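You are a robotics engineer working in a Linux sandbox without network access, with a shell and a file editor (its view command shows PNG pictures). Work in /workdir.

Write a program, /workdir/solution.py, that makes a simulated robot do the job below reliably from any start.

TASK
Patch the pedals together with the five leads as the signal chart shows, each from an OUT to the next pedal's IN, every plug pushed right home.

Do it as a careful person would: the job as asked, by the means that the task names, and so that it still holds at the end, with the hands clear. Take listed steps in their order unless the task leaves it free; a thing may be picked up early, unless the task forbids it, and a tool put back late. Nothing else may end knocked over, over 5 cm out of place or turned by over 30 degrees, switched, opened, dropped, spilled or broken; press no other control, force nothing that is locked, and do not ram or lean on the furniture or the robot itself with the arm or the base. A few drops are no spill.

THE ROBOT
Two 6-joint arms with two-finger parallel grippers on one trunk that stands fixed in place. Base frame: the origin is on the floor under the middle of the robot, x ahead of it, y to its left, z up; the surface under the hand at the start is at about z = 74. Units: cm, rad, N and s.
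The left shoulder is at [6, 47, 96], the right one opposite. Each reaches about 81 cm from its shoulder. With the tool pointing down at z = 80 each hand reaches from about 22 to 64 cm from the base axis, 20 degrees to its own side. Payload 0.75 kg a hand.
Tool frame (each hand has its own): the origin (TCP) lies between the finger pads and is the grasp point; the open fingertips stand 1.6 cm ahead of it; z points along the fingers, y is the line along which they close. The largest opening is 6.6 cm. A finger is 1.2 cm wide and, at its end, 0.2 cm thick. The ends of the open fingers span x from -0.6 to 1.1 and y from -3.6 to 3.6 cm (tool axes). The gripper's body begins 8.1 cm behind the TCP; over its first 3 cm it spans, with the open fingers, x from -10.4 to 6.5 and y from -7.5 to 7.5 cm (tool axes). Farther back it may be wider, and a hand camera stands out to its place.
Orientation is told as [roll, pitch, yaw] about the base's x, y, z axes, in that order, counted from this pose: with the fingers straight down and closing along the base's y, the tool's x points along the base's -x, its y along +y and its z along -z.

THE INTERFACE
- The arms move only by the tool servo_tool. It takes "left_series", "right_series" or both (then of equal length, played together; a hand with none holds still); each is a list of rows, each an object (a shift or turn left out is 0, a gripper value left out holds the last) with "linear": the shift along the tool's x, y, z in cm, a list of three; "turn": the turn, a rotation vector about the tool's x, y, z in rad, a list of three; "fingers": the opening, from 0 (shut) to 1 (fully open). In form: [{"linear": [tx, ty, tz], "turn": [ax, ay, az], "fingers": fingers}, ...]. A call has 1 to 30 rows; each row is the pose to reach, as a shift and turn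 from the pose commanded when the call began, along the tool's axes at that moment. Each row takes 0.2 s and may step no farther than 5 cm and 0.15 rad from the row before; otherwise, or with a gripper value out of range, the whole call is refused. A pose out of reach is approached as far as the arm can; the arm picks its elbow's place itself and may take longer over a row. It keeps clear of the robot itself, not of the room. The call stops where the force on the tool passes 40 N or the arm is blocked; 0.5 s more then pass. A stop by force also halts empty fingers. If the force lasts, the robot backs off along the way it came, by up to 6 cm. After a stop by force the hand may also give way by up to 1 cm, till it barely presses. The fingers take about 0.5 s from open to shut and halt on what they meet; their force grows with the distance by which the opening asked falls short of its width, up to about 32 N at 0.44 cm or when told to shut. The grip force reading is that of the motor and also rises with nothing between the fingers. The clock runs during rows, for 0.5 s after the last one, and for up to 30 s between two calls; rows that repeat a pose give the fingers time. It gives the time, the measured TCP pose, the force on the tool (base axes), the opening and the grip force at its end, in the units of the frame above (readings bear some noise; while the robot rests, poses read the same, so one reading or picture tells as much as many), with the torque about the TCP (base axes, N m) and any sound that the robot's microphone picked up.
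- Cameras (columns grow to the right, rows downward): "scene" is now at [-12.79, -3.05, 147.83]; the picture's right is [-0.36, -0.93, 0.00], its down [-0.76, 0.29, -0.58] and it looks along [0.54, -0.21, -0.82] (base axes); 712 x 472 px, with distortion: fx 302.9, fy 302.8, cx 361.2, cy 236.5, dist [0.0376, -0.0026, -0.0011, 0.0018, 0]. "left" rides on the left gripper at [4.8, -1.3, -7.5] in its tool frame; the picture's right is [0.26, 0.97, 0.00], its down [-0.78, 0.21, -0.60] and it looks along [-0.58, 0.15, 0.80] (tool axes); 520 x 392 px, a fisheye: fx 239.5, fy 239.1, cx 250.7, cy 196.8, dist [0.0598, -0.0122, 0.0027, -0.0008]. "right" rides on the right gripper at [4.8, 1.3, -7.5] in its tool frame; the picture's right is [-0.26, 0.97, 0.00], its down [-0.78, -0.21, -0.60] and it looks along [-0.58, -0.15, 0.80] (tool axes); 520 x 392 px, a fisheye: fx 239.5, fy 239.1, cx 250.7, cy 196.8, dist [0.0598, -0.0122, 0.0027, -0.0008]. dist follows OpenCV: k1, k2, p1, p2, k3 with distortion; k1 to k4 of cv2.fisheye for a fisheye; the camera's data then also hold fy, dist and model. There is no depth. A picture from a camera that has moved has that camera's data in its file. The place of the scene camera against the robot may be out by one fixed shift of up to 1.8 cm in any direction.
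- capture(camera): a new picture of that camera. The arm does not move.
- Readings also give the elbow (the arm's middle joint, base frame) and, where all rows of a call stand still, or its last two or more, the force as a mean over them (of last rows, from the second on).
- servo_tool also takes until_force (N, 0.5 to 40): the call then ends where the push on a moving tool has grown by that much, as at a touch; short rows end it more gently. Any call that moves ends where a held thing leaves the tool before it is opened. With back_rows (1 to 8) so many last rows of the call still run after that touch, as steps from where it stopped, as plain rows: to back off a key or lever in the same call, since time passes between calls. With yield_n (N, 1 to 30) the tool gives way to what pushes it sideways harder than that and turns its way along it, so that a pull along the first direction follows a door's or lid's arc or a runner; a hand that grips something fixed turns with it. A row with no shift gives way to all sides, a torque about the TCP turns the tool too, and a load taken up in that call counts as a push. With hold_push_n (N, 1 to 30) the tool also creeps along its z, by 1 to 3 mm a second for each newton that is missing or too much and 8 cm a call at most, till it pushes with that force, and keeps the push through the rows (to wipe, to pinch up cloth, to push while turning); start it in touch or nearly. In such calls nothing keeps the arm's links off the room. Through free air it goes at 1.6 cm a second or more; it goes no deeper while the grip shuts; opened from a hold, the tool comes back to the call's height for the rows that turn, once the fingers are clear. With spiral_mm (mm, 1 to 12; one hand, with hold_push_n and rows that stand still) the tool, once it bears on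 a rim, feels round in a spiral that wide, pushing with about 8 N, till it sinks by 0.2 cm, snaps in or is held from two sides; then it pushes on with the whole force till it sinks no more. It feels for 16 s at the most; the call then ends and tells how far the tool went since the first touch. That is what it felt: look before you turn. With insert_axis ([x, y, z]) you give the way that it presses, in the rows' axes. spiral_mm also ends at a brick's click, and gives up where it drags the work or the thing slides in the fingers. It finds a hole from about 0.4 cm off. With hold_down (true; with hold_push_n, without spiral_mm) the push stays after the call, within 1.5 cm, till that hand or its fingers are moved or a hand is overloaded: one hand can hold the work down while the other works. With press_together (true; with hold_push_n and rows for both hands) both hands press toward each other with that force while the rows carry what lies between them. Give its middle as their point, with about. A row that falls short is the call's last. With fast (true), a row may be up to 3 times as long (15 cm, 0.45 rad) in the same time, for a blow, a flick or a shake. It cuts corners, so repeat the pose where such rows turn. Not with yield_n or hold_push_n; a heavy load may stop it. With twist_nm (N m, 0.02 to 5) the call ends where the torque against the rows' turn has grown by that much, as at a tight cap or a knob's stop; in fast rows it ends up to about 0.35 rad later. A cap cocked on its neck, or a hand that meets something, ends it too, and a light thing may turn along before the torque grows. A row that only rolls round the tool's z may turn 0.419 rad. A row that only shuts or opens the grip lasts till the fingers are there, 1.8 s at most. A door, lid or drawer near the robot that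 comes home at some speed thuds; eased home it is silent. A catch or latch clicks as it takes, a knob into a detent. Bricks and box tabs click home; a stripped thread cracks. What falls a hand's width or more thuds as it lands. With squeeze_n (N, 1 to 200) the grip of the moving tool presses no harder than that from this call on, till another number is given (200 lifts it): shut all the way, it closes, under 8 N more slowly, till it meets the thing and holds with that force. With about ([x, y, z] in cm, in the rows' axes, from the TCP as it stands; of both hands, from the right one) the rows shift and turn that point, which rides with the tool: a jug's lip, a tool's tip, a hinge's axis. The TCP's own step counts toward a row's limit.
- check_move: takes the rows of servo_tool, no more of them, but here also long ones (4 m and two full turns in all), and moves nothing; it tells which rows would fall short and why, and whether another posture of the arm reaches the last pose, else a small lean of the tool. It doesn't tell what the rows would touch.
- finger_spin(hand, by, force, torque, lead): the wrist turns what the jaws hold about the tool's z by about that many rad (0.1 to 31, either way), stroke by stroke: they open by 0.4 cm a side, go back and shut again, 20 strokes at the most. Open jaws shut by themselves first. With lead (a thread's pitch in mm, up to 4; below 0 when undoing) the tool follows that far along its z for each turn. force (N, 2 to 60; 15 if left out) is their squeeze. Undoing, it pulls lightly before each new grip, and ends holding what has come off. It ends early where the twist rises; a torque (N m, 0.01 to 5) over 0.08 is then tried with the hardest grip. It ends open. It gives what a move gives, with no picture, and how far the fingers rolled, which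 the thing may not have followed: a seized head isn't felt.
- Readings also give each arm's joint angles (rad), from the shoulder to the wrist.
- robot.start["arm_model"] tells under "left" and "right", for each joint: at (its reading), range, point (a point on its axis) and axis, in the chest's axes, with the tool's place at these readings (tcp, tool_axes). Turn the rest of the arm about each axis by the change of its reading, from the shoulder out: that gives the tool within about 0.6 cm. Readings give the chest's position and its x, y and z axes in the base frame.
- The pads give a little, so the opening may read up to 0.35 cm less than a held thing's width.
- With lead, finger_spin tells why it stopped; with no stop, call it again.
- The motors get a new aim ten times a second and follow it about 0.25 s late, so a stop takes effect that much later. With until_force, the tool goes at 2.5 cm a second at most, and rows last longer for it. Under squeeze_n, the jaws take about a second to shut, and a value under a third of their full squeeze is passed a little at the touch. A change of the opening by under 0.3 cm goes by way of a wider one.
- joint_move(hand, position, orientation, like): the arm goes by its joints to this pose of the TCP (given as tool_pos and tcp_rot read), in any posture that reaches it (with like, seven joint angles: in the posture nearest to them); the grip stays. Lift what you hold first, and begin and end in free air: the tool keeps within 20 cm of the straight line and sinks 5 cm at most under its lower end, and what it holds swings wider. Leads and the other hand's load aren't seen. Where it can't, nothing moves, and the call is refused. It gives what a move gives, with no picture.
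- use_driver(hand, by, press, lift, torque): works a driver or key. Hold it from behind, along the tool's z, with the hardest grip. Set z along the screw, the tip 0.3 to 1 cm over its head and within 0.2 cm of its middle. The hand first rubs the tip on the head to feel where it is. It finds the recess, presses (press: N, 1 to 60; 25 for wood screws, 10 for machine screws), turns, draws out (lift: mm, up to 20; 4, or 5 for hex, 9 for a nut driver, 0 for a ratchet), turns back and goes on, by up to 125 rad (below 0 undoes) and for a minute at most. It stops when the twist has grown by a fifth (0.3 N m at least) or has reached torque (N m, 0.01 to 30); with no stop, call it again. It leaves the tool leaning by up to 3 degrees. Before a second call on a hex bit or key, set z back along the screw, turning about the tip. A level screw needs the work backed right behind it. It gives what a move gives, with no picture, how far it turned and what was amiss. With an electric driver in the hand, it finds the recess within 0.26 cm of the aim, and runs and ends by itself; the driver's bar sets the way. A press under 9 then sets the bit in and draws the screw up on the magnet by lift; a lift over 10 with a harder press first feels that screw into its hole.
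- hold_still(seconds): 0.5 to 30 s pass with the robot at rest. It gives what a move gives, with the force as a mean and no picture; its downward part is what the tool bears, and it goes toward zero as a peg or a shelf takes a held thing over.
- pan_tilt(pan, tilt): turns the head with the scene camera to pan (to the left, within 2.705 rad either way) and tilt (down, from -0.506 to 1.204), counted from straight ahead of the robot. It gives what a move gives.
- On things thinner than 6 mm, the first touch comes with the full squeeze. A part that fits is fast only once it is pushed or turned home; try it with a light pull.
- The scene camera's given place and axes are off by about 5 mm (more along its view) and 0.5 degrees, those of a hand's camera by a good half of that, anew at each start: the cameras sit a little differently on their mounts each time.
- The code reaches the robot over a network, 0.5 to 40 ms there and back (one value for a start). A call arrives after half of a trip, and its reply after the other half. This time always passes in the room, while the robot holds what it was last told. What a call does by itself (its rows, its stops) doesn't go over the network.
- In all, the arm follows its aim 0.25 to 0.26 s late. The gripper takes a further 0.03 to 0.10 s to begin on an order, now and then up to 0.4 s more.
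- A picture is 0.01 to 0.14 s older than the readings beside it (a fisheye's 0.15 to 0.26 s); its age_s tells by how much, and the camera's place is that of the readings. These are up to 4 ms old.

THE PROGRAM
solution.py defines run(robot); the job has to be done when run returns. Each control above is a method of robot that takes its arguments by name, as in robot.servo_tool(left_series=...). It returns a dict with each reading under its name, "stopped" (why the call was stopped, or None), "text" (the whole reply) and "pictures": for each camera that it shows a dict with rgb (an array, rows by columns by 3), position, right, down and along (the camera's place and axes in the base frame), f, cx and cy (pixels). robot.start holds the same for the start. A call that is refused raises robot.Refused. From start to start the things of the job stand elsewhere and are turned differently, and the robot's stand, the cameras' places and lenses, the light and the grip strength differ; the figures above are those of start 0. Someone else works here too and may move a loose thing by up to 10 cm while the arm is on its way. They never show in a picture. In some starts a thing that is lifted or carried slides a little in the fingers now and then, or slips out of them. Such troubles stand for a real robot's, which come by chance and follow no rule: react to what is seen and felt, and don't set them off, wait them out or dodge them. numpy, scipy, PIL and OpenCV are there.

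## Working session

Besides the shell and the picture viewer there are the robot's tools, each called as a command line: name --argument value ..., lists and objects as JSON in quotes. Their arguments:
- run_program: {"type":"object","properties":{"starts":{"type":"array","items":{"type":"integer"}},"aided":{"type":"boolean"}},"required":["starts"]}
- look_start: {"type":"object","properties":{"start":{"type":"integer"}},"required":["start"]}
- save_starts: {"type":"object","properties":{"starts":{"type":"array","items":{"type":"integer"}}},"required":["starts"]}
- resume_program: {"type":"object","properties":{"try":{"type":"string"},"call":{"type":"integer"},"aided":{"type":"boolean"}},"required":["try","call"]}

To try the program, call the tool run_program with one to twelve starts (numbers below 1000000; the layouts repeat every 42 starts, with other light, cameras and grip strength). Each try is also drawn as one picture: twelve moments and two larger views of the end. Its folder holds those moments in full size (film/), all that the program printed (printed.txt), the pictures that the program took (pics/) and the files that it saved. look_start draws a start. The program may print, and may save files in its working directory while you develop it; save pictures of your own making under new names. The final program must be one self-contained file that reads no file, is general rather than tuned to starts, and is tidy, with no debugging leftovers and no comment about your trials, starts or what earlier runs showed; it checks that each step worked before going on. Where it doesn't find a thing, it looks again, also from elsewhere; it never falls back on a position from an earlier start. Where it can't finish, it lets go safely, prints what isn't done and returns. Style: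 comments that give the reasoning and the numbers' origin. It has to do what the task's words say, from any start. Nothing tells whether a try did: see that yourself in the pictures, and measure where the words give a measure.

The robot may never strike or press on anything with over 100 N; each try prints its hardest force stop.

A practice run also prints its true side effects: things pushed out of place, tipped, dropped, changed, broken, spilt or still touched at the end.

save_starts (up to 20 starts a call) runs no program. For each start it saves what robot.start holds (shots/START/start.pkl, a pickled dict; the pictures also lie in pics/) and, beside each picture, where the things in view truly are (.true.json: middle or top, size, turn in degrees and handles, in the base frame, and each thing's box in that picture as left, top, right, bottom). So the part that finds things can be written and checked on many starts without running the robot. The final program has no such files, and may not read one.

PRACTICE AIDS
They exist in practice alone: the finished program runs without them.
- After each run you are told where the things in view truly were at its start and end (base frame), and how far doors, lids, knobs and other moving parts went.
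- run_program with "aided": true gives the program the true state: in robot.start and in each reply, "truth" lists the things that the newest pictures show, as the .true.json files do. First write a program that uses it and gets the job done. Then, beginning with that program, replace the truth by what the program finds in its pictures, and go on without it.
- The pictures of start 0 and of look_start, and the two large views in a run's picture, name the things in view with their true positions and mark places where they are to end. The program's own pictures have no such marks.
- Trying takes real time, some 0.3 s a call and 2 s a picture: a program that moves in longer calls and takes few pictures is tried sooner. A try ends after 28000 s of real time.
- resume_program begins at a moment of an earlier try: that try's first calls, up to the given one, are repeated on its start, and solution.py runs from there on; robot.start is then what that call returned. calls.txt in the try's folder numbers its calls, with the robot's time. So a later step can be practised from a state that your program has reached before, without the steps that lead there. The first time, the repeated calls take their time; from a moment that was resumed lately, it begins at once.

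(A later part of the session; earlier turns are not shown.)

```bash
cd /workdir && wc -l src/*.py solution.py && ls runs | tail -20 && cat src/a_head.py src/b_vision.py
```

```text
    79 src/a_head.py
   532 src/b_vision.py
   251 src/c_arm.py
   130 src/d_plan.py
   623 src/e_job.py
  1651 solution.py
  3266 total
019_start73
019_start85
019_start86
019_start88
019_start90
019_start91
019_start95
019_start96
020_start43
020_start44
020_start49
020_start59
020_start62
020_start67
020_start73
020_start75
020_start88
020_start90
020_start95
020_start96
"""Patch six pedals together with five leads, in the order that the signal chart shows.

The head camera reads the chart and finds the board and the plugs. Each arm is then calibrated on the
jacks, since its true pose is some degrees off its readings. Plug by plug: grip the barrel where it
lies (the table sets it level), line it up with the jack in the hand's camera, push till it snaps home,
let go and check it. Units are cm, rad and N; names that end in _deg are degrees.
"""
import contextlib
import copy
import functools
import itertools

import cv2
import numpy as np
from scipy.optimize import least_squares, linear_sum_assignment
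from scipy.spatial.transform import Rotation

UP = np.array([0., 0., 1.])
TABLE_Z = 74.
FULL_OPENING = 6.6

# The plug, along its axis from its middle: 7 long, of which 3 go into the jack.
PLUG_RADIUS = .65
TIP = 3.5
HOME_DEPTH = 3.
GRIP = -1.5  # on the barrel, with the fingers clear of the pedal when the plug is home
LEAD_LENGTH = 37.  # from the middle of one plug to that of the other

# The board: six pedals in a row, with IN on the left and OUT on the right of the face toward the robot.
PEDAL_PITCH = 9.2
JACK_SIDE = 1.8
JACK_HEIGHT = 4.6
BOARD_DEPTH = 11.8
BOARD_LENGTH = 57.

# Paints in middling light. Only their ratios count, so that exposure and colour cast drop out.
WOOD, METAL, RUBBER = (77, 61, 47), (205, 200, 190), (36, 34, 32)
LEADS = {'red': (160, 58, 50), 'yellow': (180, 147, 50), 'blue': (55, 84, 138),
         'white': (190, 185, 170), 'green': (54, 114, 68)}
PEDALS = {'TUNER': (125, 120, 102), 'FUZZ': (122, 34, 26), 'CHORUS': (31, 59, 94),
          'DRIVE': (132, 95, 12), 'REVERB': (66, 44, 80), 'ECHO': (34, 72, 40)}
RING, HOLE = (88, 79, 69), (26, 24, 20)


class Trouble(Exception):
    """A step did not work; the text tells what was seen or felt."""


# ---------------------------------------------------------------- geometry

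def turned(vector):
    return cv2.Rodrigues(np.asarray(vector, float))[0]


def turn_of(matrix):
    return Rotation.from_matrix(matrix).as_rotvec()


def ahead(heading):
    """The level unit vector at this heading (or one for each of several headings)."""
    return np.stack([np.cos(heading), np.sin(heading), 0 * np.asarray(heading)], -1)


def leftward(heading):
    return ahead(np.asarray(heading) + np.pi / 2)


def wrapped(angle):
    return (angle + np.pi) % (2 * np.pi) - np.pi


def span(low, high, step):
    """Evenly spaced values from low to high, about one step apart."""
    return np.linspace(low, high, int(round(abs(high - low) / step)) + 1)


def grid(*axes):
    return np.array(list(itertools.product(*axes)), float)


# ---------------------------------------------------------------- pictures and template matching

def tint(rgb):
    """Red against green, blue against yellow, and brightness, all as logarithms.

    Light then only adds a constant. Brightness gets less weight, as shadows and glare upset it, and
    the 8 levels added keep the grain of dark pixels down.
    """
    r, g, b = np.moveaxis(np.log(np.asarray(rgb, np.float32) + 8), -1, 0)
    return np.stack([r - g, b - (r + g) / 2, .2 * (r + g + b)], -1)


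class View:
    """A picture with its camera's pose. The fourth channel is 1 where the room can be seen."""

    def __init__(self, picture):
        self.lens = picture
        self.eye = np.array(picture['position'], float)
        self.axes = np.array([picture['right'], picture['down'], picture['along']], float).T
        rows, columns = np.indices(picture['rgb'].shape[:2])
        lit = np.hypot(columns - picture['cx'], rows - picture['cy']) < 1.17 * picture['f']  # a fisheye's circle
        self.image = np.dstack([tint(picture['rgb']), lit | (picture['model'] != 'fisheye')]).astype(np.float32)

    def project(self, points, eye=None, axes=None):
        eye, axes = (self.eye, self.axes) if eye is None else (eye, axes)
        x, y, z = np.moveaxis((points - eye) @ axes, -1, 0)
        k = self.lens['dist']
        if self.lens['model'] == 'fisheye':
            radius = np.hypot(x, y) + 1e-9
            angle = np.arctan2(radius, z)
            a2 = angle * angle
            scale = angle * (1 + a2 * (k[0] + a2 * (k[1] + a2 * (k[2] + a2 * k[3])))) / radius
            x, y = x * scale, y * scale
        else:
            x, y = x / np.maximum(z, 1), y / np.maximum(z, 1)
            r2 = x * x + y * y
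            scale = 1 + r2 * (k[0] + r2 * (k[1] + r2 * k[4]))
            x, y = (x * scale + 2 * k[2] * x * y + k[3] * (r2 + 2 * x * x),
                    y * scale + 2 * k[3] * x * y + k[2] * (r2 + 2 * y * y))
        return np.stack([x * self.lens['f'] + self.lens['cx'], y * self.lens['fy'] + self.lens['cy']], -1)

    def sample(self, points):
        """The picture at a two-dimensional array of points of the room."""
        return cv2.remap(self.image, self.project(points).astype(np.float32), None, cv2.INTER_LINEAR)

    def silhouette(self, corners):
        """The pixels that the convex body with these corners covers. Its edges bend in the picture."""
        share = np.linspace(0, 1, 6)[:, None, None, None]
        edges = share * corners[:, None] + (1 - share) * corners[None]
        outline = cv2.convexHull(np.rint(8 * self.project(edges.reshape(-1, 3))).astype(np.int32))
        return cv2.fillConvexPoly(np.zeros(self.image.shape[:2], np.uint8), outline, 1, shift=3)

    def hide(self, corners):
        self.image[self.silhouette(corners) > 0, 3] = 0

    def hide_long(self, corners):
        """Hide a box that is long from left to right slice by slice, as its outline is not convex in a fisheye."""
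        ends = corners[np.argsort(corners[:, 1])].reshape(2, -1, 3)
        faces = np.linspace(*(end[np.lexsort(end.T[::2])] for end in ends), 13)
        for near, far in zip(faces, faces[1:]):
            self.hide(np.vstack([near, far]))


def likeness(seen, template):
    """Correlation (at most 1) of each row of samples with the template, over what can be seen.

    The floors under the variances make faint or mostly hidden matches score low.
    """
    w = seen[..., 3] / len(template)
    share = w.sum(1, keepdims=True) + 1e-6
    weighted = seen[..., :3] * w[..., None]
    sum_seen, sum_template = weighted.sum(1), w @ template
    both = weighted.reshape(len(w), -1) @ template.ravel() - (sum_seen * sum_template / share).sum(1)
    spread = np.einsum('mnc,mnc->m', weighted, seen[..., :3]) - (sum_seen ** 2 / share).sum(1)
    own = w @ (template ** 2).sum(1) - (sum_template ** 2 / share).sum(1)
    return both / np.sqrt((spread + .004) * (own + .1 * template.var(0).sum()))


def climb(score, starts, steps, halvings=3):
    """The best of some starting poses, bettered by a pattern search: (pose, its score)."""
    starts = np.atleast_2d(starts)
    values = np.concatenate([score(part) for part in np.array_split(starts, len(starts) // 500 + 1)])
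    best, value = starts[values.argmax()], values.max()
    pattern = grid(*[(0, -step, step) if step else (0,) for step in steps])
    for _ in range(4 * halvings):
        values = score(best + pattern)
        best, value = best + pattern[values.argmax()], values.max()
        if values.argmax() == 0:
            pattern, halvings = pattern / 2, halvings - 1
            if not halvings:
                break
    return best, float(value)


def laid(poses, points):
    """Points given as (ahead, left, up), put down at each of the poses (x, y, z, heading)."""
    poses = np.atleast_2d(poses)
    frames = np.stack([ahead(poses[:, 3]), leftward(poses[:, 3]), np.tile(UP, (len(poses), 1))], 1)
    return poses[:, None, :3] + points @ frames


def cells(low, high, step):
    """Where to draw a template from low to high: three times as finely as it is sampled."""
    count = 3 * int(round((high - low) / step))
    return low + (np.arange(count) + .5) * (high - low) / count


def thinned(drawn):
    return drawn[1::3, 1::3].reshape(-1, drawn.shape[-1]).astype(np.float32)


def as_seen(drawn, pixel):
    """The tints of a drawing as a camera gives them: it blurs colour more than brightness.

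    pixel is the size of one of the camera's pixels in cells of the drawing.
    """
    tints = tint(cv2.GaussianBlur(drawn, None, max(.7 * pixel, 1), borderType=cv2.BORDER_REPLICATE))
    tints[..., :2] = cv2.GaussianBlur(tints, None, 1.2 * pixel, borderType=cv2.BORDER_REPLICATE)[..., :2]
    return thinned(tints)


def paint_map(tints, paint, ground):
    """How much each pixel is of this paint rather than of the ground, from 0 to 1."""
    wanted, seen = tint(paint) - tint(WOOD), tints[..., :3] - ground
    weights = np.array([1, 1, 1.5 if np.hypot(*tint(paint)[:2]) < .25 else .1], np.float32)
    wanted, seen = wanted * weights, seen * weights
    along = seen @ wanted / (wanted @ wanted)
    aside = np.linalg.norm(seen - along[..., None] * wanted, axis=-1) / np.linalg.norm(wanted)
    return np.clip(1.8 * along - 2 * aside, 0, 1)


# ---------------------------------------------------------------- plugs

def plug_template(eye, pose, lead, step):
    """Sample points on the level plane through a plug's axis, and the tints that the eye sees there."""
    parts = ((.5, TIP, .32, METAL), (-.1, .5, PLUG_RADIUS, METAL), (-3.5, -.1, PLUG_RADIUS, LEADS[lead]),
             (-4.5, -3.5, .42, RUBBER), (-7, -4.5, .23, LEADS[lead]))
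    along, aside = np.meshgrid(cells(-5.8, 4.8, step), cells(-1.25, 1.25, step))
    offset = eye - pose[:3]
    eye_along, eye_aside = offset @ ahead(pose[3]), offset @ leftward(pose[3])
    drawn = np.tile(np.float32(WOOD), along.shape + (1,))
    for height in span(-.6, .6, .1):
        at = along + (eye_along - along) * height / offset[2]
        radius = np.hypot(aside + (eye_aside - aside) * height / offset[2], height)
        for back, front, limit, paint in parts:
            drawn[(at > back) & (at <= front) & (radius < limit)] = paint
    return thinned(np.dstack([along, aside, 0 * along])), as_seen(drawn, 3 * np.linalg.norm(offset) / 270 / step)


def only_lead(view, lead, points):
    """A copy of the view in which other paint counts as hidden. Most of the points must show bare table.

    What belongs to the lead has the hue of its paint, of grey or of the table, or a mix of two of them.
    """
    table = view.sample(points[None])[0]
    table = table[table[:, 3] >= table[:, 3].max(), :2]
    hue = view.image[..., :2] - np.median(table, 0)
    grey, own = (tint(METAL) - tint(WOOD))[:2], 1.5 * (tint(LEADS[lead]) - tint(WOOD))[:2]
    foreign = np.inf
    for start, way in [(0, grey)] + [(0, own), (grey, own - grey)] * (lead != 'white'):
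        nearest = start + np.clip((hue - start) @ way / (way @ way), 0, 1)[..., None] * way
        foreign = np.minimum(foreign, np.linalg.norm(hue - nearest, axis=-1))
    result = copy.copy(view)
    result.image = np.dstack([view.image[..., :3], view.image[..., 3] * np.clip(2 - foreign / .15, 0, 1)])
    return result


def behind(pose):
    """Points of the table behind a plug, where a hand's camera sees it past the fingers."""
    return laid(np.r_[pose[:2], TABLE_Z, pose[3]], grid(span(-9, 0, .5), span(-6, 6, .5), [0]))[0]


def plug_scorer(view, points, template):
    """A function that scores the poses of a plug. It loses much by a hidden barrel, a little by a hidden shaft."""
    along, aside = points[:, 0], np.abs(points[:, 1])
    barrel, shaft = (np.abs(along + 1.8) < 1.5) & (aside < .5), (np.abs(along - 2) < 1.5) & (aside < .35)

    def score(poses):
        seen = view.sample(laid(poses, points))
        shown = np.minimum(1.6 * seen[:, barrel, 3].mean(1), 1) ** .5 * (.8 + .2 * seen[:, shaft, 3].mean(1))
        return shown * likeness(seen, template)

    return score


def match_plug(view, lead, pose, reach, swing, step, fine):
    """The plug of this lead within reach and swing of the pose: (pose, score)."""
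    shifts = span(-reach, reach, .4)
    starts = pose + grid(shifts, shifts, [0], span(-swing, swing, .15))
    pose, _ = climb(plug_scorer(view, *plug_template(view.eye, pose, lead, step)), starts, (.2, .2, 0, .06), 2)
    return climb(plug_scorer(view, *plug_template(view.eye, pose, lead, fine)), pose, (.1, .1, 0, .03))


def match_bent(view, pose, looks, starts, steps):
    """A plug off the table, near a level pose: ((ahead, left, swing, nod), score).

    It swings and nods about the place where it is gripped. looks are (points, tints), matched together.
    """
    def score(changes):
        shift, bend = np.insert(changes[:, None, :2], 2, 0, -1), np.insert(changes[:, None, 2:], 0, 0, -1)
        return np.mean([likeness(view.sample(laid(pose, points + shift + (points[:, :1] - GRIP) * bend)), tints)
                        for points, tints in looks], 0)

    return climb(score, starts, steps)


def plug_corners(pose, front=TIP):
    """Two boxes, around a plug's barrel and around its shaft."""
    return [laid(pose, grid(ends, (-half, half), (-half, half)))[0]
            for ends, half in (((-4.5, .5), .62), ((.5, front), .33))]


def find_plugs(view, lead, low, high):
    """Likely plugs of a lead on the table between two corners, best first, as (pose, score)."""
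    step = .25
    x, y = np.meshgrid(span(low[0], high[0], step), span(low[1], high[1], step))
    table = np.dstack([x, y, np.full(x.shape, TABLE_Z + PLUG_RADIUS)])
    seen, view = view.sample(table), only_lead(view, lead, table[::6, ::6].reshape(-1, 3))
    # The table's own tint varies with the light, so it is taken from the 8 cm around each place.
    levels = np.clip((seen[::2, ::2, :3] - tint(WOOD)) * 80 + 128, 0, 255).astype(np.uint8)
    ground = cv2.resize((cv2.medianBlur(levels, 17) - np.float32(128)) / 80 + tint(WOOD), x.shape[::-1])
    paint = paint_map(seen, LEADS[lead], ground) * seen[..., 3]
    blobs = cv2.GaussianBlur(paint, None, 2.5) - cv2.GaussianBlur(paint, None, 8)
    found = []
    for _ in range(16 if lead == 'white' else 6):  # the metal of all ten plugs passes for white
        peak = np.unravel_index(blobs.argmax(), blobs.shape)
        if blobs[peak] < .08:
            break
        blobs[np.hypot(x - x[peak], y - y[peak]) < 1.8] = 0
        # The blob is the barrel, whose middle lies 1.8 behind the plug's.
        headings = span(-np.pi, np.pi, .17)[1:]
        barrel = np.array([x[peak], y[peak], TABLE_Z + PLUG_RADIUS])
        from_above = plug_template(barrel + np.linalg.norm(view.eye - barrel) * UP, np.r_[barrel, 0], lead, .35)
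        starts = np.vstack([np.c_[barrel + a * ahead(headings) + b * leftward(headings), headings]
                            for a, b in grid(span(.4, 3.2, .7), (-.35, 0, .35))])
< truncated lines 344-363 >
...it = seen[..., 3] * (seen[..., 2] > ground[2] - .05)  # black rubber has a bluish tint
    owner = np.argmax([np.full(x.shape, .5)] + [paint_map(seen, LEADS[lead], ground) * lit for lead in leads], 0)
    paints = [cv2.GaussianBlur(np.float32(owner == k), None, 1.2) for k in (1, 2)]

    def both_ways(paint, angle, length):
        shift = np.rint(length / step * ahead(angle)[1::-1]).astype(int)
        return np.minimum(np.roll(paint, shift, (0, 1)), np.roll(paint, -shift, (0, 1)))

    # The upper cable runs through the point, and the lower one shows on both sides, at an angle to it.
    angles, scores = span(0, np.pi, .1)[1:], []
    for above, below in (paints, paints[::-1]):
        through = [np.minimum(above, both_ways(above, angle, .8)) for angle in angles]
        broken = np.array([np.maximum(both_ways(below, angle, .8), both_ways(below, angle, 1.3)) for angle in angles])
        scores.append(np.max([np.minimum(through[k], broken[np.abs(np.sin(angles - angle)) > .35].max(0))
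                              for k, angle in enumerate(angles)], 0) - below)
    scores, found = np.array(scores), []
    while scores.max() > .5:
        upper, *peak = np.unravel_index(scores.argmax(), scores.shape)
        point = np.array([x[tuple(peak)], y[tuple(peak)]])
        found.append((leads[upper], leads[1 - upper], point))
        distance = np.hypot(x - point[0], y - point[1])
        scores[upper, distance < 2] = scores[1 - upper, distance < 1] = 0
    return found


def free_grip(view, pose, failed):
    """Where on a plug's barrel, and how wide open, the fingertips come down on the bare table.

    Returns (place along the plug, opening, area of other plugs and cables that is still in the way).
    """
    along, aside = np.meshgrid(span(-5, 1, .1), span(-3, 3, .1))
    points = np.dstack([along, aside, 0 * along])
    seen = view.sample(laid(pose, points.reshape(-1, 3)).reshape(points.shape))
    ground = np.median(seen[(np.abs(aside) > .8) & (seen[..., 3] > 0), :3], 0)
    busy = np.max([paint_map(seen, paint, ground) for paint in LEADS.values()], 0) * seen[..., 3] > .5
    choices = []
    for place, opening in grid((GRIP + .3, GRIP, GRIP - .4, GRIP - .8, GRIP - 1.2), (2.5, 2, 1.6)):
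        under = (np.abs(along - place) < .9) & (np.abs(aside) > .85) & (np.abs(aside) < opening / 2 + .5)
        area = .01 * np.sum(busy & under)
        choices.append((area + .05 * abs(place - GRIP) - .06 * opening + .2 * failed.count(place), place, opening, area))
    return min(choices)[1:]


# ---------------------------------------------------------------- the board and the chart

class Board:
    """The row of pedals. Its pose is that of the middle of the line of jacks, facing into them.

    Jack 2k is the IN and jack 2k + 1 the OUT of the k-th pedal from the left.
    """

    def __init__(self, pose, pedals):
        self.pose, self.pedals = np.array(pose, float), pedals

    @staticmethod
    def offset(jack):
        return (2.5 - jack // 2) * PEDAL_PITCH + JACK_SIDE * (1 - 2 * (jack % 2))

    def jack(self, jack):
        return self.pose[:3] + self.offset(jack) * leftward(self.pose[3])

    def local(self, points):
        """Points as (past the jacks, to the left, above them)."""
        return (points - self.pose[:3]) @ np.array([ahead(self.pose[3]), leftward(self.pose[3]), UP]).T

    def corners(self, margin=0.):
        half = BOARD_LENGTH / 2 + margin
        box = grid((-margin, BOARD_DEPTH + margin), (-half, half), (-JACK_HEIGHT, 3.2))
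        return laid(self.pose, box)[0]

    def plug(self, jack, depth=HOME_DEPTH, left=0., up=0.):
        """The pose of a plug whose tip is this deep in a jack, and so much to its left and above it."""
        return np.r_[laid(self.pose, np.array([[depth - TIP, self.offset(jack) + left, up]]))[0, 0], self.pose[3]]

    def name(self, jack):
        return f"{self.pedals[jack // 2]} {('IN', 'OUT')[jack % 2]}"


def match_board(view, board):
    """The board near a rough pose, as the head camera sees its pedals' faces and tops: (board, score)."""
    points, paints = [], []
    outline = [(.2, b, b > -.9) for b in span(-2.1, 2.7, .6)] + [(a, 3.1, True) for a in span(1, 10, 1.5)]
    for (depth, height, painted), aside in itertools.product(outline, span(-27.6, 27.6, .4)):
        pedal = int(np.clip(3 - aside / PEDAL_PITCH, 0, 5))
        inside = abs(aside - (2.5 - pedal) * PEDAL_PITCH) < 3.4
        points.append((depth, aside, height))
        paints.append(PEDALS[board.pedals[pedal]] if painted and inside else RUBBER)
    points, template = np.array(points), tint(paints)
    shifts = span(-3, 3, 1.5)
    pose, score = climb(lambda poses: likeness(view.sample(laid(poses, points)), template),
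                        board.pose + grid(shifts, shifts, [0], span(-.09, .09, .06)), (.5, .5, .8, .016), 4)
    return Board(pose, board.pedals), score


def follow_board(view, board, first_view, first_board, reach):
    """Where the pedals' tops have got to since the first picture: (board, score). No lead hides them."""
    points = grid(span(-.2, BOARD_DEPTH, .6), span(-BOARD_LENGTH / 2, BOARD_LENGTH / 2, .6), [3.1])
    template = first_view.sample(laid(first_board.pose, points))[0, :, :3]
    shifts = span(-reach, reach, 1.5)
    pose, score = climb(lambda poses: likeness(view.sample(laid(poses, points)), template),
                        board.pose + grid(shifts, shifts, [0], span(-reach, reach, 2) * .03), (.5, .5, 0, .016), 5)
    return Board(pose, board.pedals), score


def find_board(view):
    """Search the table for six painted tops in a row, and tell the pedals by their paint: (board, score)."""
    step, best = .46, (-np.inf,)
    pitch = round(PEDAL_PITCH / step)
    along, aside = np.meshgrid(span(-22, 22, step), np.arange(130, -131, -1) * step, indexing='ij')
    for heading in span(-.4, .4, .05):
        origin = np.array([52, 0, TABLE_Z + JACK_HEIGHT, heading])
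        points = np.dstack([along, aside, np.full(along.shape, 3.1)])
        seen = view.sample(laid(origin, points.reshape(-1, 3)).reshape(points.shape))
        ground = np.median(seen[:along.shape[0] // 3, 60:-60, :3], (0, 1))
        fits = []
        for paint in PEDALS.values():
            painted = paint_map(seen, paint, ground) * seen[..., 3]
            top = cv2.blur(painted, (13, 28))
            fits.append(top - np.maximum(np.roll(top, pitch, 1), np.roll(top, -pitch, 1)) * .7)
        slots = np.stack([np.array(fits)[..., k * pitch:along.shape[1] - (5 - k) * pitch] for k in range(6)])
        total = slots.max(1).sum(0) + slots.max(0).sum(0)
        row, column = np.unravel_index(total.argmax(), total.shape)
        if total[row, column] > best[0]:
            middle = laid(origin, np.array([[along[row, 0] - 4, aside[0, column] - 2.5 * PEDAL_PITCH, 0]]))
            best = total[row, column], np.r_[middle[0, 0], heading], slots[..., row, column]
    order = linear_sum_assignment(-best[2])[1]
    return match_board(view, Board(best[1], [list(PEDALS)[k] for k in order]))


def read_chart(view, board):
    """The pedals in the chart's order, or None if it can't be made out.

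    The chart stands behind the board. It has two rows of three boxes, to be read like text, each in
    its pedal's paint; the white pedal's box is bare paper, so it is the one left over.
    """
    view.hide(board.corners(.5))
    step = .4
    height, aside = np.meshgrid(span(30, -8, step), span(38, -38, step), indexing='ij')
    points = np.dstack([np.full(height.shape, 23.), aside, height])
    seen = view.sample(laid(board.pose, points.reshape(-1, 3)).reshape(points.shape))
    ground = tint(PEDALS['TUNER'])
    paper = (np.linalg.norm(seen[..., :2] - ground[:2], axis=-1) < .2) * seen[..., 3]
    boxes = {}
    for name, paint in PEDALS.items():
        wanted = (tint(paint) - ground)[:2]
        if not wanted.any():
            continue
        along = (seen[..., :2] - ground[:2]) @ wanted / (wanted @ wanted)
        off = np.linalg.norm(seen[..., :2] - ground[:2] - along[..., None] * wanted, axis=-1)
        painted = np.clip(2 * along - 5 * off / np.linalg.norm(wanted), 0, 1) * seen[..., 3]
        # A box is about 11 by 8 and has paper around it, unlike a bench top of the same paint.
        fit = cv2.blur(painted, (25, 17)) - 1.5 * cv2.blur(painted, (55, 41))
        fit *= cv2.blur(paper.astype(np.float32), (55, 41)) > .25
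        peak = np.unravel_index(fit.argmax(), fit.shape)
        if fit[peak] < .15:
            return None
        boxes[name] = np.array([-height[peak], -aside[peak]])
    places = np.array(list(boxes.values()))
    size = np.ptp(places, axis=0)
    places = (places - places.min(0)) / np.maximum(size, 1) * (1, 2)
    slots = (np.rint(places) @ (3, 1)).astype(int).tolist()
    if len(set(slots)) < 5 or np.abs(places - np.rint(places)).max() > .35 or size[0] < 6:
        return None
    bare = next(name for name in PEDALS if name not in boxes)
    return [dict(zip(slots, boxes)).get(slot, bare) for slot in range(6)]


def face_template(eye, board, pedal, low, high, step):
    """Points between two corners (left, up) of a pedal's face, from its middle, and their tints."""
    name = board.pedals[pedal]
    eye = board.local(eye) - (0, (2.5 - pedal) * PEDAL_PITCH, 0)
    aside, height = np.meshgrid(cells(low[0], high[0], step), cells(low[1], high[1], step))

    def deeper(depth):
        return aside + (eye[1] - aside) * depth / eye[0], height + (eye[2] - height) * depth / eye[0]

    # The samples lie in the plane of the rings, which stand 0.2 proud of the face.
    a, b = deeper(.2)
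    paint = np.float32(PEDALS[name])
    ink = np.float32(RUBBER if name in ('TUNER', 'DRIVE') else PEDALS['TUNER'])
    cover = .35 * (np.abs(a) < .32 * len(name)) * (np.abs(b - 2.2) < .37)
    for label, middle, half in (('IN', JACK_SIDE, .43), ('OUT', -JACK_SIDE, .92)):
        letters = cv2.putText(np.zeros((60, 140), np.uint8), label, (10, 50), cv2.FONT_HERSHEY_SIMPLEX, 1.5, 255, 7)
        left, top, width, tall = cv2.boundingRect(letters)
        where = np.dstack([left + width * (middle + half - a) / (2 * half), top + tall * (1.63 - b) / .63])
        cover = cover + cv2.remap(letters, where.astype(np.float32), None, cv2.INTER_LINEAR) / 255
    drawn = (paint + cover[..., None] * (ink - paint)).astype(np.float32)
    drawn[(np.abs(a) > 3.35) | (b < -.9)] = HOLE
    for depth in (.2, .1, 0):
        a, b = deeper(depth)
        drawn[np.hypot(np.abs(a) - JACK_SIDE, b) < .7] = RING
    drawn[np.hypot(np.abs(aside) - JACK_SIDE, height) < .32] = HOLE
    points = np.dstack([0 * aside, aside + (2.5 - pedal) * PEDAL_PITCH, height])
    return thinned(points), as_seen(drawn, 3 * np.linalg.norm(eye) / 240 / step)


def match_face(view, board, pedal, low, high, step, start, reach):
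    """The shift (left, up) at which a part of a pedal's face fits best: (shift, score)."""
    points, template = face_template(view.eye, board, pedal, low, high, step)

    def score(shifts):
        return likeness(view.sample(laid(board.pose, points + np.c_[0 * shifts[:, 0], shifts][:, None])), template)

    shifts = span(-reach, reach, 1.7 * step)
    return climb(score, start + grid(shifts, shifts), (step, step), 4)


def find_jacks(view, board, reach, filled=()):
    """The jacks in a hand's picture, within reach of where they should be: {jack: (pixel, its doubt)}.

    A free jack is told by its ring, a filled one less exactly by the whole face of its pedal.
    """
    found = {}
    for pedal in range(6):
        sight = (board.jack(2 * pedal) + board.jack(2 * pedal + 1)) / 2 - view.eye
        distance = np.linalg.norm(sight)
        if min(sight @ ahead(board.pose[3]), sight @ view.axes[:, 2]) < .5 * distance or distance > 32:
            continue
        shift, score = match_face(view, board, pedal, (-3.9, -1.6), (3.9, 2.8), .25, np.zeros(2), reach)
        for jack, middle in ((2 * pedal, JACK_SIDE), (2 * pedal + 1, -JACK_SIDE)):
            if jack in filled and score > .6:
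                found[jack] = view.project(board.jack(jack) + shift @ (leftward(board.pose[3]), UP)), 3.
            elif jack not in filled and score > .45:
                fine, fit = match_face(view, board, pedal, (middle - 1.3, -1.1), (middle + 1.3, 1.8), .1, shift, .35)
                ring = board.jack(jack) + fine @ (leftward(board.pose[3]), UP)
                around = ring + grid((-.4, .4), (-.4, .4), (-.4, .4))
                if fit > .6 and view.sample(around[None])[..., 3].mean() > .7:
                    found[jack] = view.project(ring), .7
    return found


def fit_board(view, board, rings):
    """The board, slid on the table so that its jacks fall on the rings that were found."""
    def moved(change):
        return Board(board.pose + (change[0], change[1], 0, change[2]), board.pedals)

    def misses(change):
        seen = [(view.project(moved(change).jack(jack)) - pixel) / doubt for jack, (pixel, doubt) in rings.items()]
        return np.r_[np.ravel(seen), change / (2, 2, .02)]

    return moved(least_squares(misses, np.zeros(3), loss='soft_l1').x)


# ---------------------------------------------------------------- the fingers

# Cuts through a finger as its camera sees it, in tool axes: z, from x to x, and from y to y beyond the pad.
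FINGER = ((1.7, -.15, .75, 0, .17), (-2.5, -1.55, 1.5, .43, 2.35), (-4.3, -2.2, 2.65, .68, 2.5),
          (-7.9, -2.95, 1.65, .78, 2.8))


def finger_pieces(opening, side):
    cuts = [[(x, side * (opening / 2 + y), z) for x in (front, back) for y in (inner, outer)]
            for z, front, back, inner, outer in FINGER]
    return [np.array(lower + upper) for lower, upper in zip(cuts, cuts[1:])]


def camera_shift(views, openings):
    """How far a hand's camera truly sits from its given place, or None if the fingertips don't show.

    The two views, in tool axes, differ only in the opening, so their difference shows four fingertips.
    """
    change = cv2.GaussianBlur(views[0].image - views[1].image, None, .8)
    change = np.tanh(np.linalg.norm(change, axis=-1) / .15)
    view, tips, seen = views[0], [], []
    for opening, side in itertools.product(openings, (1, -1)):
        tips.append((FINGER[0][2], side * opening / 2, FINGER[0][0]))
        pixel = view.project(np.array(tips[-1]))
        u, v = np.rint(pixel).astype(int)
        wedge = cv2.GaussianBlur(np.float32(view.silhouette(finger_pieces(opening, side)[0])), None, 1)
        fit = cv2.matchTemplate(change[v - 42:v + 52, u - 52:u + 52], wedge[v - 12:v + 22, u - 22:u + 22],
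                                cv2.TM_CCOEFF_NORMED)
        seen.append(pixel + cv2.minMaxLoc(cv2.resize(fit, None, fx=4, fy=4, interpolation=cv2.INTER_CUBIC))[3]
                    / np.array(4) - 30.375)
    result = least_squares(lambda shift: (view.project(np.array(tips) - shift) - seen).ravel(), np.zeros(3))
    say('fingers', result.x, result.fun.round(1))  #D
    return result.x if np.abs(result.fun).max() < 3.5 else None
```

```bash
cd /workdir && cat src/c_arm.py src/d_plan.py
```

```text
# ---------------------------------------------------------------- the arms

DOWN = np.diag([-1., 1., -1.])


def attitude(pitch, heading=0., roll=0.):
    """Tool axes with the fingers leaning ahead by pitch, rolled about the level line at that heading."""
    return turned(heading * UP) @ turned([roll, 0, 0]) @ turned([0, -pitch, 0]) @ DOWN


class Arm:
    """One arm, moved in the frame of the head camera's pictures.

    The motors read the joints a little wrong, and each joint stops short of its command by its friction.
    The first is calibrated once; the second is learnt from every free move and added to the commands.
    """
    JOINTS = [0, 1, 3, 4, 5, 6]  # the third of the seven readings is a joint that this arm does not have
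    LEVERS = np.array([1, 1, 1, 20, 20, 20.])  # weighs turns against shifts: the tool is 20 cm from the wrist
    STIFFNESS = np.array([150, 150, 230, 60, 60, 30.])  # N m / rad, from the sag under known pushes
    FRICTION = np.array([2.5, 17, 6.5, 4, 4, 3.5]) / 1000  # rad by which a joint trails its command
    SAG = np.array([1, -14, -4, -1, -1, 2]) / 1000  # rad by which its command must lead it against gravity
    REACH = 59.3  # from shoulder to wrist: a little short of the straight arm's 60.5

    def __init__(self, job, name):
        self.job, self.name, self.side = job, name, 1 if name == 'left' else -1
        model, chest = job.reply['arm_model'][name], np.array(job.reply['chest position'], float)
        self.zero, self.limits = np.array(model['at'])[self.JOINTS], np.array(model['range'])[self.JOINTS]
        self.limits[2, 0] = .4  # the elbow is straight at 0.3, and must not fold over to the other side
        self.pivots = np.array(model['point'])[self.JOINTS] + chest
        self.shafts = np.array(model['axis'])[self.JOINTS]
        self.shafts /= np.linalg.norm(self.shafts, axis=1, keepdims=True)
        self.tool = np.array(model['tcp']) + chest, Rotation.from_matrix(np.array(model['tool_axes']).T).as_matrix()
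        self.joint_error, self.base_error = np.zeros(6), np.zeros(3)
        (place, axes), camera = self.reading(), View(job.reply['pictures'][name])
        self.mount = (camera.eye - place) @ axes, axes.T @ camera.axes
        self.camera_shift, self.camera_turn = np.zeros(3), np.zeros(3)
        # Per joint: the middle and the half width of the band in which friction holds it, with covariance.
        self.band = np.c_[self.SAG, self.FRICTION]
        self.band_doubt = np.array([np.diag([.003, .2 * width]) ** 2 for width in self.FRICTION])
        self.command = self.reading()[0] + .45 * UP, attitude(0)
        self.touches = []  # the heights, against the calibration, at which the fingertips have met the table

    def get(self, key):
        return self.job.reply[f'{self.name}_{key}']

    def reading(self):
        axes = Rotation.from_euler('xyz', self.get('tcp_rot')).as_matrix() @ DOWN
        return np.array(self.get('tool_pos'), float), axes

    def forward(self, joints):
        """The tool's place and axes at these joint angles, and their Jacobian."""
        axes, shift, pivots, shafts = np.eye(3), np.zeros(3), [], []
        for pivot, shaft, angle in zip(self.pivots, self.shafts, joints - self.zero):
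            pivots.append(axes @ pivot + shift)
            shafts.append(axes @ shaft)
            axes = axes @ turned(shaft * angle)
            shift = pivots[-1] - axes @ pivot
        place = axes @ self.tool[0] + shift
        return place, axes @ self.tool[1], np.vstack([np.cross(shafts, place - pivots).T, np.array(shafts).T])

    def inverse(self, place, axes, joints):
        """The joint angles near the given ones that come closest to a pose, and the cm that are missing."""
        for _ in range(40):
            now, now_axes, jacobian = self.forward(joints)
            error = self.LEVERS * np.r_[place - now, turn_of(axes @ now_axes.T)]
            jacobian = self.LEVERS[:, None] * jacobian
            if np.linalg.norm(error) < 1e-4:
                break
            step = np.linalg.solve(jacobian.T @ jacobian + .05 * np.eye(6), jacobian.T @ error)
            joints = np.clip(joints + step * min(1, .4 / np.abs(step).max()), *self.limits.T)
        return joints, np.linalg.norm(error)

    def joints(self):
        return self.inverse(*self.reading(), np.array(self.get('joint angles'))[self.JOINTS])[0]

    def pose(self, joints=None):
        """Where the tool truly is, by the calibration."""
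        place, axes, _ = self.forward((self.joints() if joints is None else joints) + self.joint_error)
        return place + self.base_error, axes

    def joints_for(self, place, axes, near):
        return self.inverse(place - self.base_error, axes, near + self.joint_error)[0] - self.joint_error

    def camera(self, joints):
        place, axes = self.pose(joints)
        return place + axes @ (self.mount[0] + self.camera_shift), axes @ turned(self.camera_turn) @ self.mount[1]

    def view(self, picture):
        """A picture just taken by this hand, set at the camera's true pose and with the fingers masked."""
        view = View(picture)
        view.joints, (place, axes) = self.joints(), self.pose()
        view.eye, view.axes = self.camera(view.joints)
        for side in (1, -1):
            for piece in finger_pieces(self.get('opening') - .06, side):
                view.hide(place + piece @ axes.T)
        return view

    def calibrate(self, sightings):
        """Fit the arm's errors to (view, points of the room, their pixels); returns the typical miss in pixels.

        Each error is weighed against its likely size: the light wrist joints are the least true.
        """
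        likely = np.r_[.015, .012, .012, .03, .03, .05, 1.5, 1.5, 1., .004, .004, .004]

        def misses(errors):
            self.joint_error, self.base_error, self.camera_turn = np.split(errors * likely, (6, 9))
            return np.concatenate([(view.project(points, *self.camera(view.joints)) - pixels).ravel()
                                   for view, points, pixels in sightings])

        def robust(errors):
            miss = misses(errors) / .7
            return np.r_[miss / (1 + (miss / 2) ** 2) ** .25, errors]

        best = least_squares(robust, np.r_[self.joint_error, self.base_error, self.camera_turn] / likely).x
        return np.percentile(np.abs(misses(best)), 75)

    def wrist(self, place, axes):
        """From the shoulder to the wrist, for a pose of the tool."""
        return place - self.base_error - 20 * axes[:, 2] - self.pivots[1]

    def within_reach(self, place, axes):
        wrist = self.wrist(place, axes)
        return place - wrist * max(1 - self.REACH / np.linalg.norm(wrist), 0), axes

    def strain(self, place, axes, easy):
        """A cost for a pose: the arm rubs hard once it is stretched farther than easy, and its wrist turns
        wildly as the tool lines up with the forearm."""
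        stretch = np.linalg.norm(self.wrist(place, axes))
        if stretch > self.REACH - 1:
            return 100 + stretch
        joints, missing = self.inverse(place - self.base_error, axes, self.zero)
        return .1 * max(stretch - easy, 0) ** 2 + 100 * max(.4 - joints[4], 0) ** 2 + 100 * (missing > .1)

    def bands(self, joints):
        """The friction bands in this posture. The shoulder sags and rubs more the farther the wrist is out."""
        out = np.linalg.norm(self.wrist(*self.pose(joints))[:2]) - 40
        return self.band + np.outer([0, out, 0, 0, 0, 0], (-.00048, .0004))

    def play(self, commands, opening=None):
        """Send commanded poses as rows, with more put between them where a step is over a row's limit."""
        poses, (last, last_axes) = [], self.command
        for place, axes in commands:
            turn = turn_of(axes @ last_axes.T)
            count = int(max(np.linalg.norm(place - last) / 4.8, np.linalg.norm(turn) / .14)) + 1
            poses += [(last + (place - last) * k / count, turned(turn * k / count) @ last_axes)
                      for k in range(1, count + 1)]
            last, last_axes = place, axes
        for first in range(0, len(poses), 30):
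            origin, frame = self.command
            rows = [{'linear': ((place - origin) @ frame).tolist(), 'turn': turn_of(frame.T @ axes).tolist()}
                    for place, axes in poses[first:first + 30]]
            if opening is not None:
                rows[0]['fingers'] = min(opening / FULL_OPENING, 1.)
            reply = self.job.call('servo_tool', **{f'{self.name}_series': rows})
            self.command = poses[first:first + 30][-1]
            if reply['stopped'] or 'commanded pose is now' in reply['text']:
                self.command = self.reading()
            if reply['stopped']:
                break
        return reply

    def fingers(self, opening):
        return self.play([self.command] * 4, opening)

    def go(self, place, axes=None, via=(), speed=3., opening=None, free=True):
        """Move along straight lines through the poses in via, at speed cm a row, easing out at the end.

        A free move is one that should touch nothing.
        """
        start = self.joints()
        last, last_axes = self.pose(start)
        axes = last_axes if axes is None else axes
        path, legs = [], list(via) + [(np.asarray(place, float), axes)]
        self.band_doubt += np.diag([1.5e-4, .5e-4]) ** 2 * (4 + np.sum((legs[-1][0] - last) ** 2))
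        for number, (goal, goal_axes) in enumerate(legs, 1):
            turn = turn_of(goal_axes @ last_axes.T)
            length = max(np.linalg.norm(goal - last), 30 * np.linalg.norm(turn), 1e-6)
            left = [0.]
            while left[-1] < length:
                left.append(left[-1] + (min(speed, .2 + .8 * left[-1]) if number == len(legs) else speed))
            for share in 1 - np.array(left[-2::-1]) / left[-1]:
                path.append(self.within_reach(last + (goal - last) * share, turned(turn * share) @ last_axes))
            last, last_axes = goal, goal_axes

        # A joint that has to move is commanded to the near edge of its band, less the doubt about that
        # edge: falling short is put right by a small push more, whereas going back costs the whole band.
        joints, since, commands = start, start.copy(), []
        aim, way, travel = self.inverse(*self.command, start)[0], np.zeros(6), np.zeros(6)
        for pose in path:
            joints = self.joints_for(*pose, joints)
            bands = self.bands(joints)
            for j in np.flatnonzero(np.abs(joints - since) > np.array([.6, .6, .8, 1.5, 1.5, 3]) / 1000):
                change = joints[j] - since[j]
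                travel[j] = abs(change) + (travel[j] if change * way[j] > 0 else 0)
                way[j], since[j] = np.sign(change), joints[j]
                edge = np.array([1, way[j]])
                aim[j] = joints[j] + edge @ bands[j] - .4 * way[j] * np.sqrt(edge @ self.band_doubt[j] @ edge)
            commands.append(self.forward(aim)[:2])
        reply = self.play(commands + commands[-1:], opening)
        if free and reply['stopped']:
            raise Trouble(f"the {self.name} arm was stopped: {reply['stopped']}")
        if free and np.linalg.norm(self.pose()[0] - path[-1][0]) > 2.5:
            self.command = self.reading()  # a command out of reach is dropped for the pose that the arm got to
            raise Trouble(f'the {self.name} arm did not get to where it was sent')
        if free:
            end = self.joints()
            # Where two wrist axes nearly line up, the readings hardly tell their angles apart.
            noise = .02 * np.linalg.norm(np.linalg.pinv(self.LEVERS[:, None] * self.forward(end)[2], 1e-4), axis=1)
            for j in np.flatnonzero(way):
                direct = abs(travel[j] - abs(since[j] - start[j])) < 1e-4
                if direct or travel[j] > .015:
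                    stuck = direct and way[j] * (end[j] - start[j]) < .0004
                    surprise = aim[j] - end[j] + .002 * way[j] * stuck - bands[j] @ (1, way[j])
                    if not stuck or surprise * way[j] > 0:
                        self.learn(j, way[j], surprise, noise[j])
        say(self.name, 'to', np.round(place, 1), 'err', (self.pose()[0] - place).round(2), 'rot', np.degrees(turn_of(self.pose()[1] @ axes.T)).round(1), 'dq', ((self.joints() - joints) * 1e3).round(0), 'way', way.astype(int), 'c', (self.band[:, 0] * 1e3).round(0), 'w', (self.band[:, 1] * 1e3).round(0), 'F', np.round(self.get('force')), reply['stopped'] or '')  #D
        return reply

    def learn(self, joint, way, surprise, noise):
        """One Kalman step for a joint's friction band, from how much more it trailed than was expected."""
        edge, doubt = np.array([1, way]), self.band_doubt[joint]
        gain = doubt @ edge / (edge @ doubt @ edge + noise ** 2)
        sag, friction = self.SAG[joint], self.FRICTION[joint]
        self.band[joint] = np.clip(self.band[joint] + gain * surprise, (sag - .02, .5 * friction),
                                   (sag + .02, 1.8 * friction))
        doubt -= np.outer(gain, edge @ doubt)

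    def pressing(self, place, axes, way, force, at):
        """The command for a pose reached along way, with a force borne at an offset from the tool."""
        joints = self.joints_for(place, axes, self.joints())
        jacobian, bands = self.forward(joints)[2], self.bands(joints)
        ways = np.clip(np.linalg.solve(jacobian, np.r_[way, 0, 0, 0]) / .002, -1, 1)
        give = jacobian.T @ np.r_[force, np.cross(at, force)] / 100 / self.STIFFNESS
        return self.forward(joints + bands[:, 0] + ways * bands[:, 1] + give)[:2]

    def press(self, place, axes, way, force=0., at=np.zeros(3)):
        """Glide toward a pose along way, with so much more force than it takes to move freely."""
        (last, last_axes), (goal, goal_axes) = self.command, self.pressing(place, axes, way, force * way, at)
        turn = turn_of(goal_axes @ last_axes.T)
        return self.play([(last + (goal - last) * k, turned(turn * k) @ last_axes) for k in (.35, .7, 1, 1)])

    def relax(self):
        """Take the strain off whatever the tool touches, by commanding the middle of every band."""
        joints = self.joints()
        return self.play([self.forward(joints + self.bands(joints)[:, 0])[:2]] * 2)

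    def holding(self):
        """Whether the fingers are shut on a barrel: 1.3 thick, less what the pads give."""
        return .9 < self.get('opening') < 1.38


# ---------------------------------------------------------------- planning

def body(pose):
    """Points along a plug, seen from above."""
    return pose[:2] + np.outer(span(-3, 3, 1), ahead(pose[3])[:2])


def cable(poses):
    """Roughly where a lead's cable runs, from plug to plug: two legs of 11 and, between them, a half circle."""
    first, last = (pose[:2] - 4.5 * ahead(pose[3])[:2] for pose in (poses[0], poses[-1]))
    heading = poses[0][3] + wrapped(poses[-1][3] - poses[0][3]) / 2
    apart = (first - last) @ leftward(heading)[:2]
    centre = (first + last) / 2 - np.sqrt(max(11 ** 2 - (abs(apart) / 2 - 2.6) ** 2, 0)) * ahead(heading)[:2]
    bend = centre + 2.6 * ahead(heading + np.copysign(span(.5, 1.5, .1) * np.pi, apart))[:, :2]
    return np.vstack([np.linspace(first, bend[0], 15), bend[1:-1], np.linspace(bend[-1], last, 15)])


def outline(poses):
    return np.vstack([cable(poses)] + [body(pose) for pose in poses])


def share_along(poses, point):
    """How far along a lead's cable a point lies, from 0 at its first plug to 1 at its last."""
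    distances = np.linalg.norm(cable(poses) - point, axis=1)
    return distances.argmin() / (len(distances) - 1)


def hindrance(points, pose, room):
    """From 0 to about room: how far these points come into the room that fingers need around a plug."""
    return max(room - np.linalg.norm(points[:, None] - body(pose), axis=-1).min(), 0) ** 2 / room


def splay(apart):
    """How far a loose plug turns away from the other of its lead when they are this far apart."""
    return np.sign(apart) * np.interp(abs(apart), (5, 8, 11, 15), (0, .25, .7, .9))


def landing(board, jack, pose):
    """Where the second plug of a lead gets to from this pose while the first is put into a jack.

    The cable is a springy U. If the first plug moves away sideways, it opens into a V and the second
    stays back, at most 14.5 to the side. If not, the U shoves the second plug up to the board.
    """
    depth, left, height = board.local(pose[:3]) - (0, board.offset(jack), 0)
    apart = np.sign(left) * np.interp(abs(left), (0, 5, 7, 12, 18), (1, 8, 10.5, 12, 14.5))
    depth = np.interp(abs(left), (5, 7, 12, 18), (-4, *[min(.6 * depth - 2.3, -5)] * 2, -9.5))
    place = laid(board.pose, np.array([[depth, board.offset(jack) + apart, height]]))[0, 0]
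    return np.r_[place, board.pose[3] + splay(apart)]


def side_of(first, second):
    """1 if the second plug lies to the left of the first, else -1."""
    return np.copysign(1, (second[:3] - first[:3]) @ leftward(first[3]))


def plan(board, links, done, plugs, crossed, tangled, failures):
    """Which plug of which untouched lead goes into which jack next: (lead, pose, jack, side to hoist to or 0).

    Any lead fits any link, so all orders are weighed by how free each plug will lie when its turn
    comes: of the leads still on the table, and of the finished ones that hang over it. Tangled leads
    are hoisted clear of the table; the others are drawn across it.
    """
    hanging = {link: outline([board.plug(jack) for jack in link]) for link in links}
    lying = {lead: outline(poses) for lead, poses in plugs.items()}

    def snag(lead, plug, other):
        """A lead that lies on the lifted one slides off if it crosses near the tail, or near an end of its own."""
        shares = [abs(1 - plug - share_along(plugs[lead], point)) + .5 - abs(share_along(plugs[other], point) - .5)
                  for upper, lower, point in crossed if (upper, lower) == (other, lead)]
        return 20 * max(shares, default=0) ** 2

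    @functools.cache
    def costs(lead, plug, link, jack):
        """The cost of this start in itself, and what each other lead and each other link adds to it."""
        first, second = plugs[lead][plug], plugs[lead][plug - 1]
        side = side_of(first, second)
        if lead in tangled:
            second = board.plug(jack, -17.5, 12.5 * side)  # where the hanging tail comes down
        left, other_left = (board.local(pose[:3])[1] - board.offset(jack) for pose in (first, second))
        landed = landing(board, jack, second)
        wrong_side = other_left * (board.offset(sum(link) - jack) - board.offset(jack)) < 0
        twisted = other_left * side <= 0
        own = .003 * left ** 2 + .2 * np.clip(9 - abs(other_left), 0, 5) ** 2 + 3 * wrong_side + 3 * twisted
        dragged = [second + (landed - second) * share for share in (.33, .67)]

        def added(points, room):
            return (hindrance(points, first, room) + hindrance(points, landed, room + .5)
                    + .4 * max(hindrance(points, pose, room) for pose in dragged))

        return own + failures(lead, first), {
            **{other: added(lying[other], 2.5) + snag(lead, plug, other) for other in lying},
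            **{other: added(hanging[other], 3.5) for other in links}}

    @functools.cache
    def best(leads, hung):
        choices = []
        for lead, link in itertools.product(leads, set(links) - hung):
            rest = best(leads - {lead}, hung | {link})[0]
            for plug, jack in itertools.product(range(len(plugs[lead])), link):
                own, added = costs(lead, plug, link, jack)
                choices.append((rest + own + sum(added[other] for other in (leads - {lead}) | hung), lead, plug, jack))
        return min(choices, default=(0.,))

    cost, lead, plug, jack = best(frozenset(plugs), frozenset(done))
    first, second = plugs[lead][plug], plugs[lead][plug - 1]
    say('plan', round(cost, 1), lead, plug, jack, 'HOIST' if lead in tangled else '', 'snag', [round(snag(lead, plug, o), 1) for o in plugs])  #D
    return lead, first, jack, side_of(first, second) * (lead in tangled)


# The platform that the arms stand on, and points on the outside of a hand (tool axes).
PLATFORM = np.array([[-30, -70, 60], [18., 70, 83]])
HAND = np.vstack([grid((-10.4, -3, 6.5), (-2.5, 2.5), (-8.1, -11)), grid((-3, 3), (-7.5, -4, 4, 7.5), (-8.1, -11))]
                 + [(piece[:4] + share * (piece[4:] - piece[:4]))
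                    for side in (1, -1) for piece in finger_pieces(2.8, side) for share in (0, .25, .5, .75)])


def clearance(points, low, high):
    """The least distance of the points from a box, negative inside."""
    outside = np.maximum(low - points, points - high)
    return np.min(np.linalg.norm(np.maximum(outside, 0), axis=1) + np.minimum(outside.max(1), 0))


def grip_place(pose, axes, opening=0., along=GRIP):
    """Where the tool stands with its pads on a plug's barrel and its lowest fingertip level with its underside."""
    tips = grid((-.15, 1.05), (-opening / 2, opening / 2), [1.6]) @ axes.T
    height = pose[2] - PLUG_RADIUS - tips[:, 2].min()
    # The pads meet the barrel at the height of its axis, 0.45 to the camera's side of the tool's z.
    pad = axes @ (.45, 0, 0) + axes[:, 2] * (pose[2] - height - .45 * axes[2, 0]) / axes[2, 2]
    return pose[:3] + along * ahead(pose[3]) - pad
```

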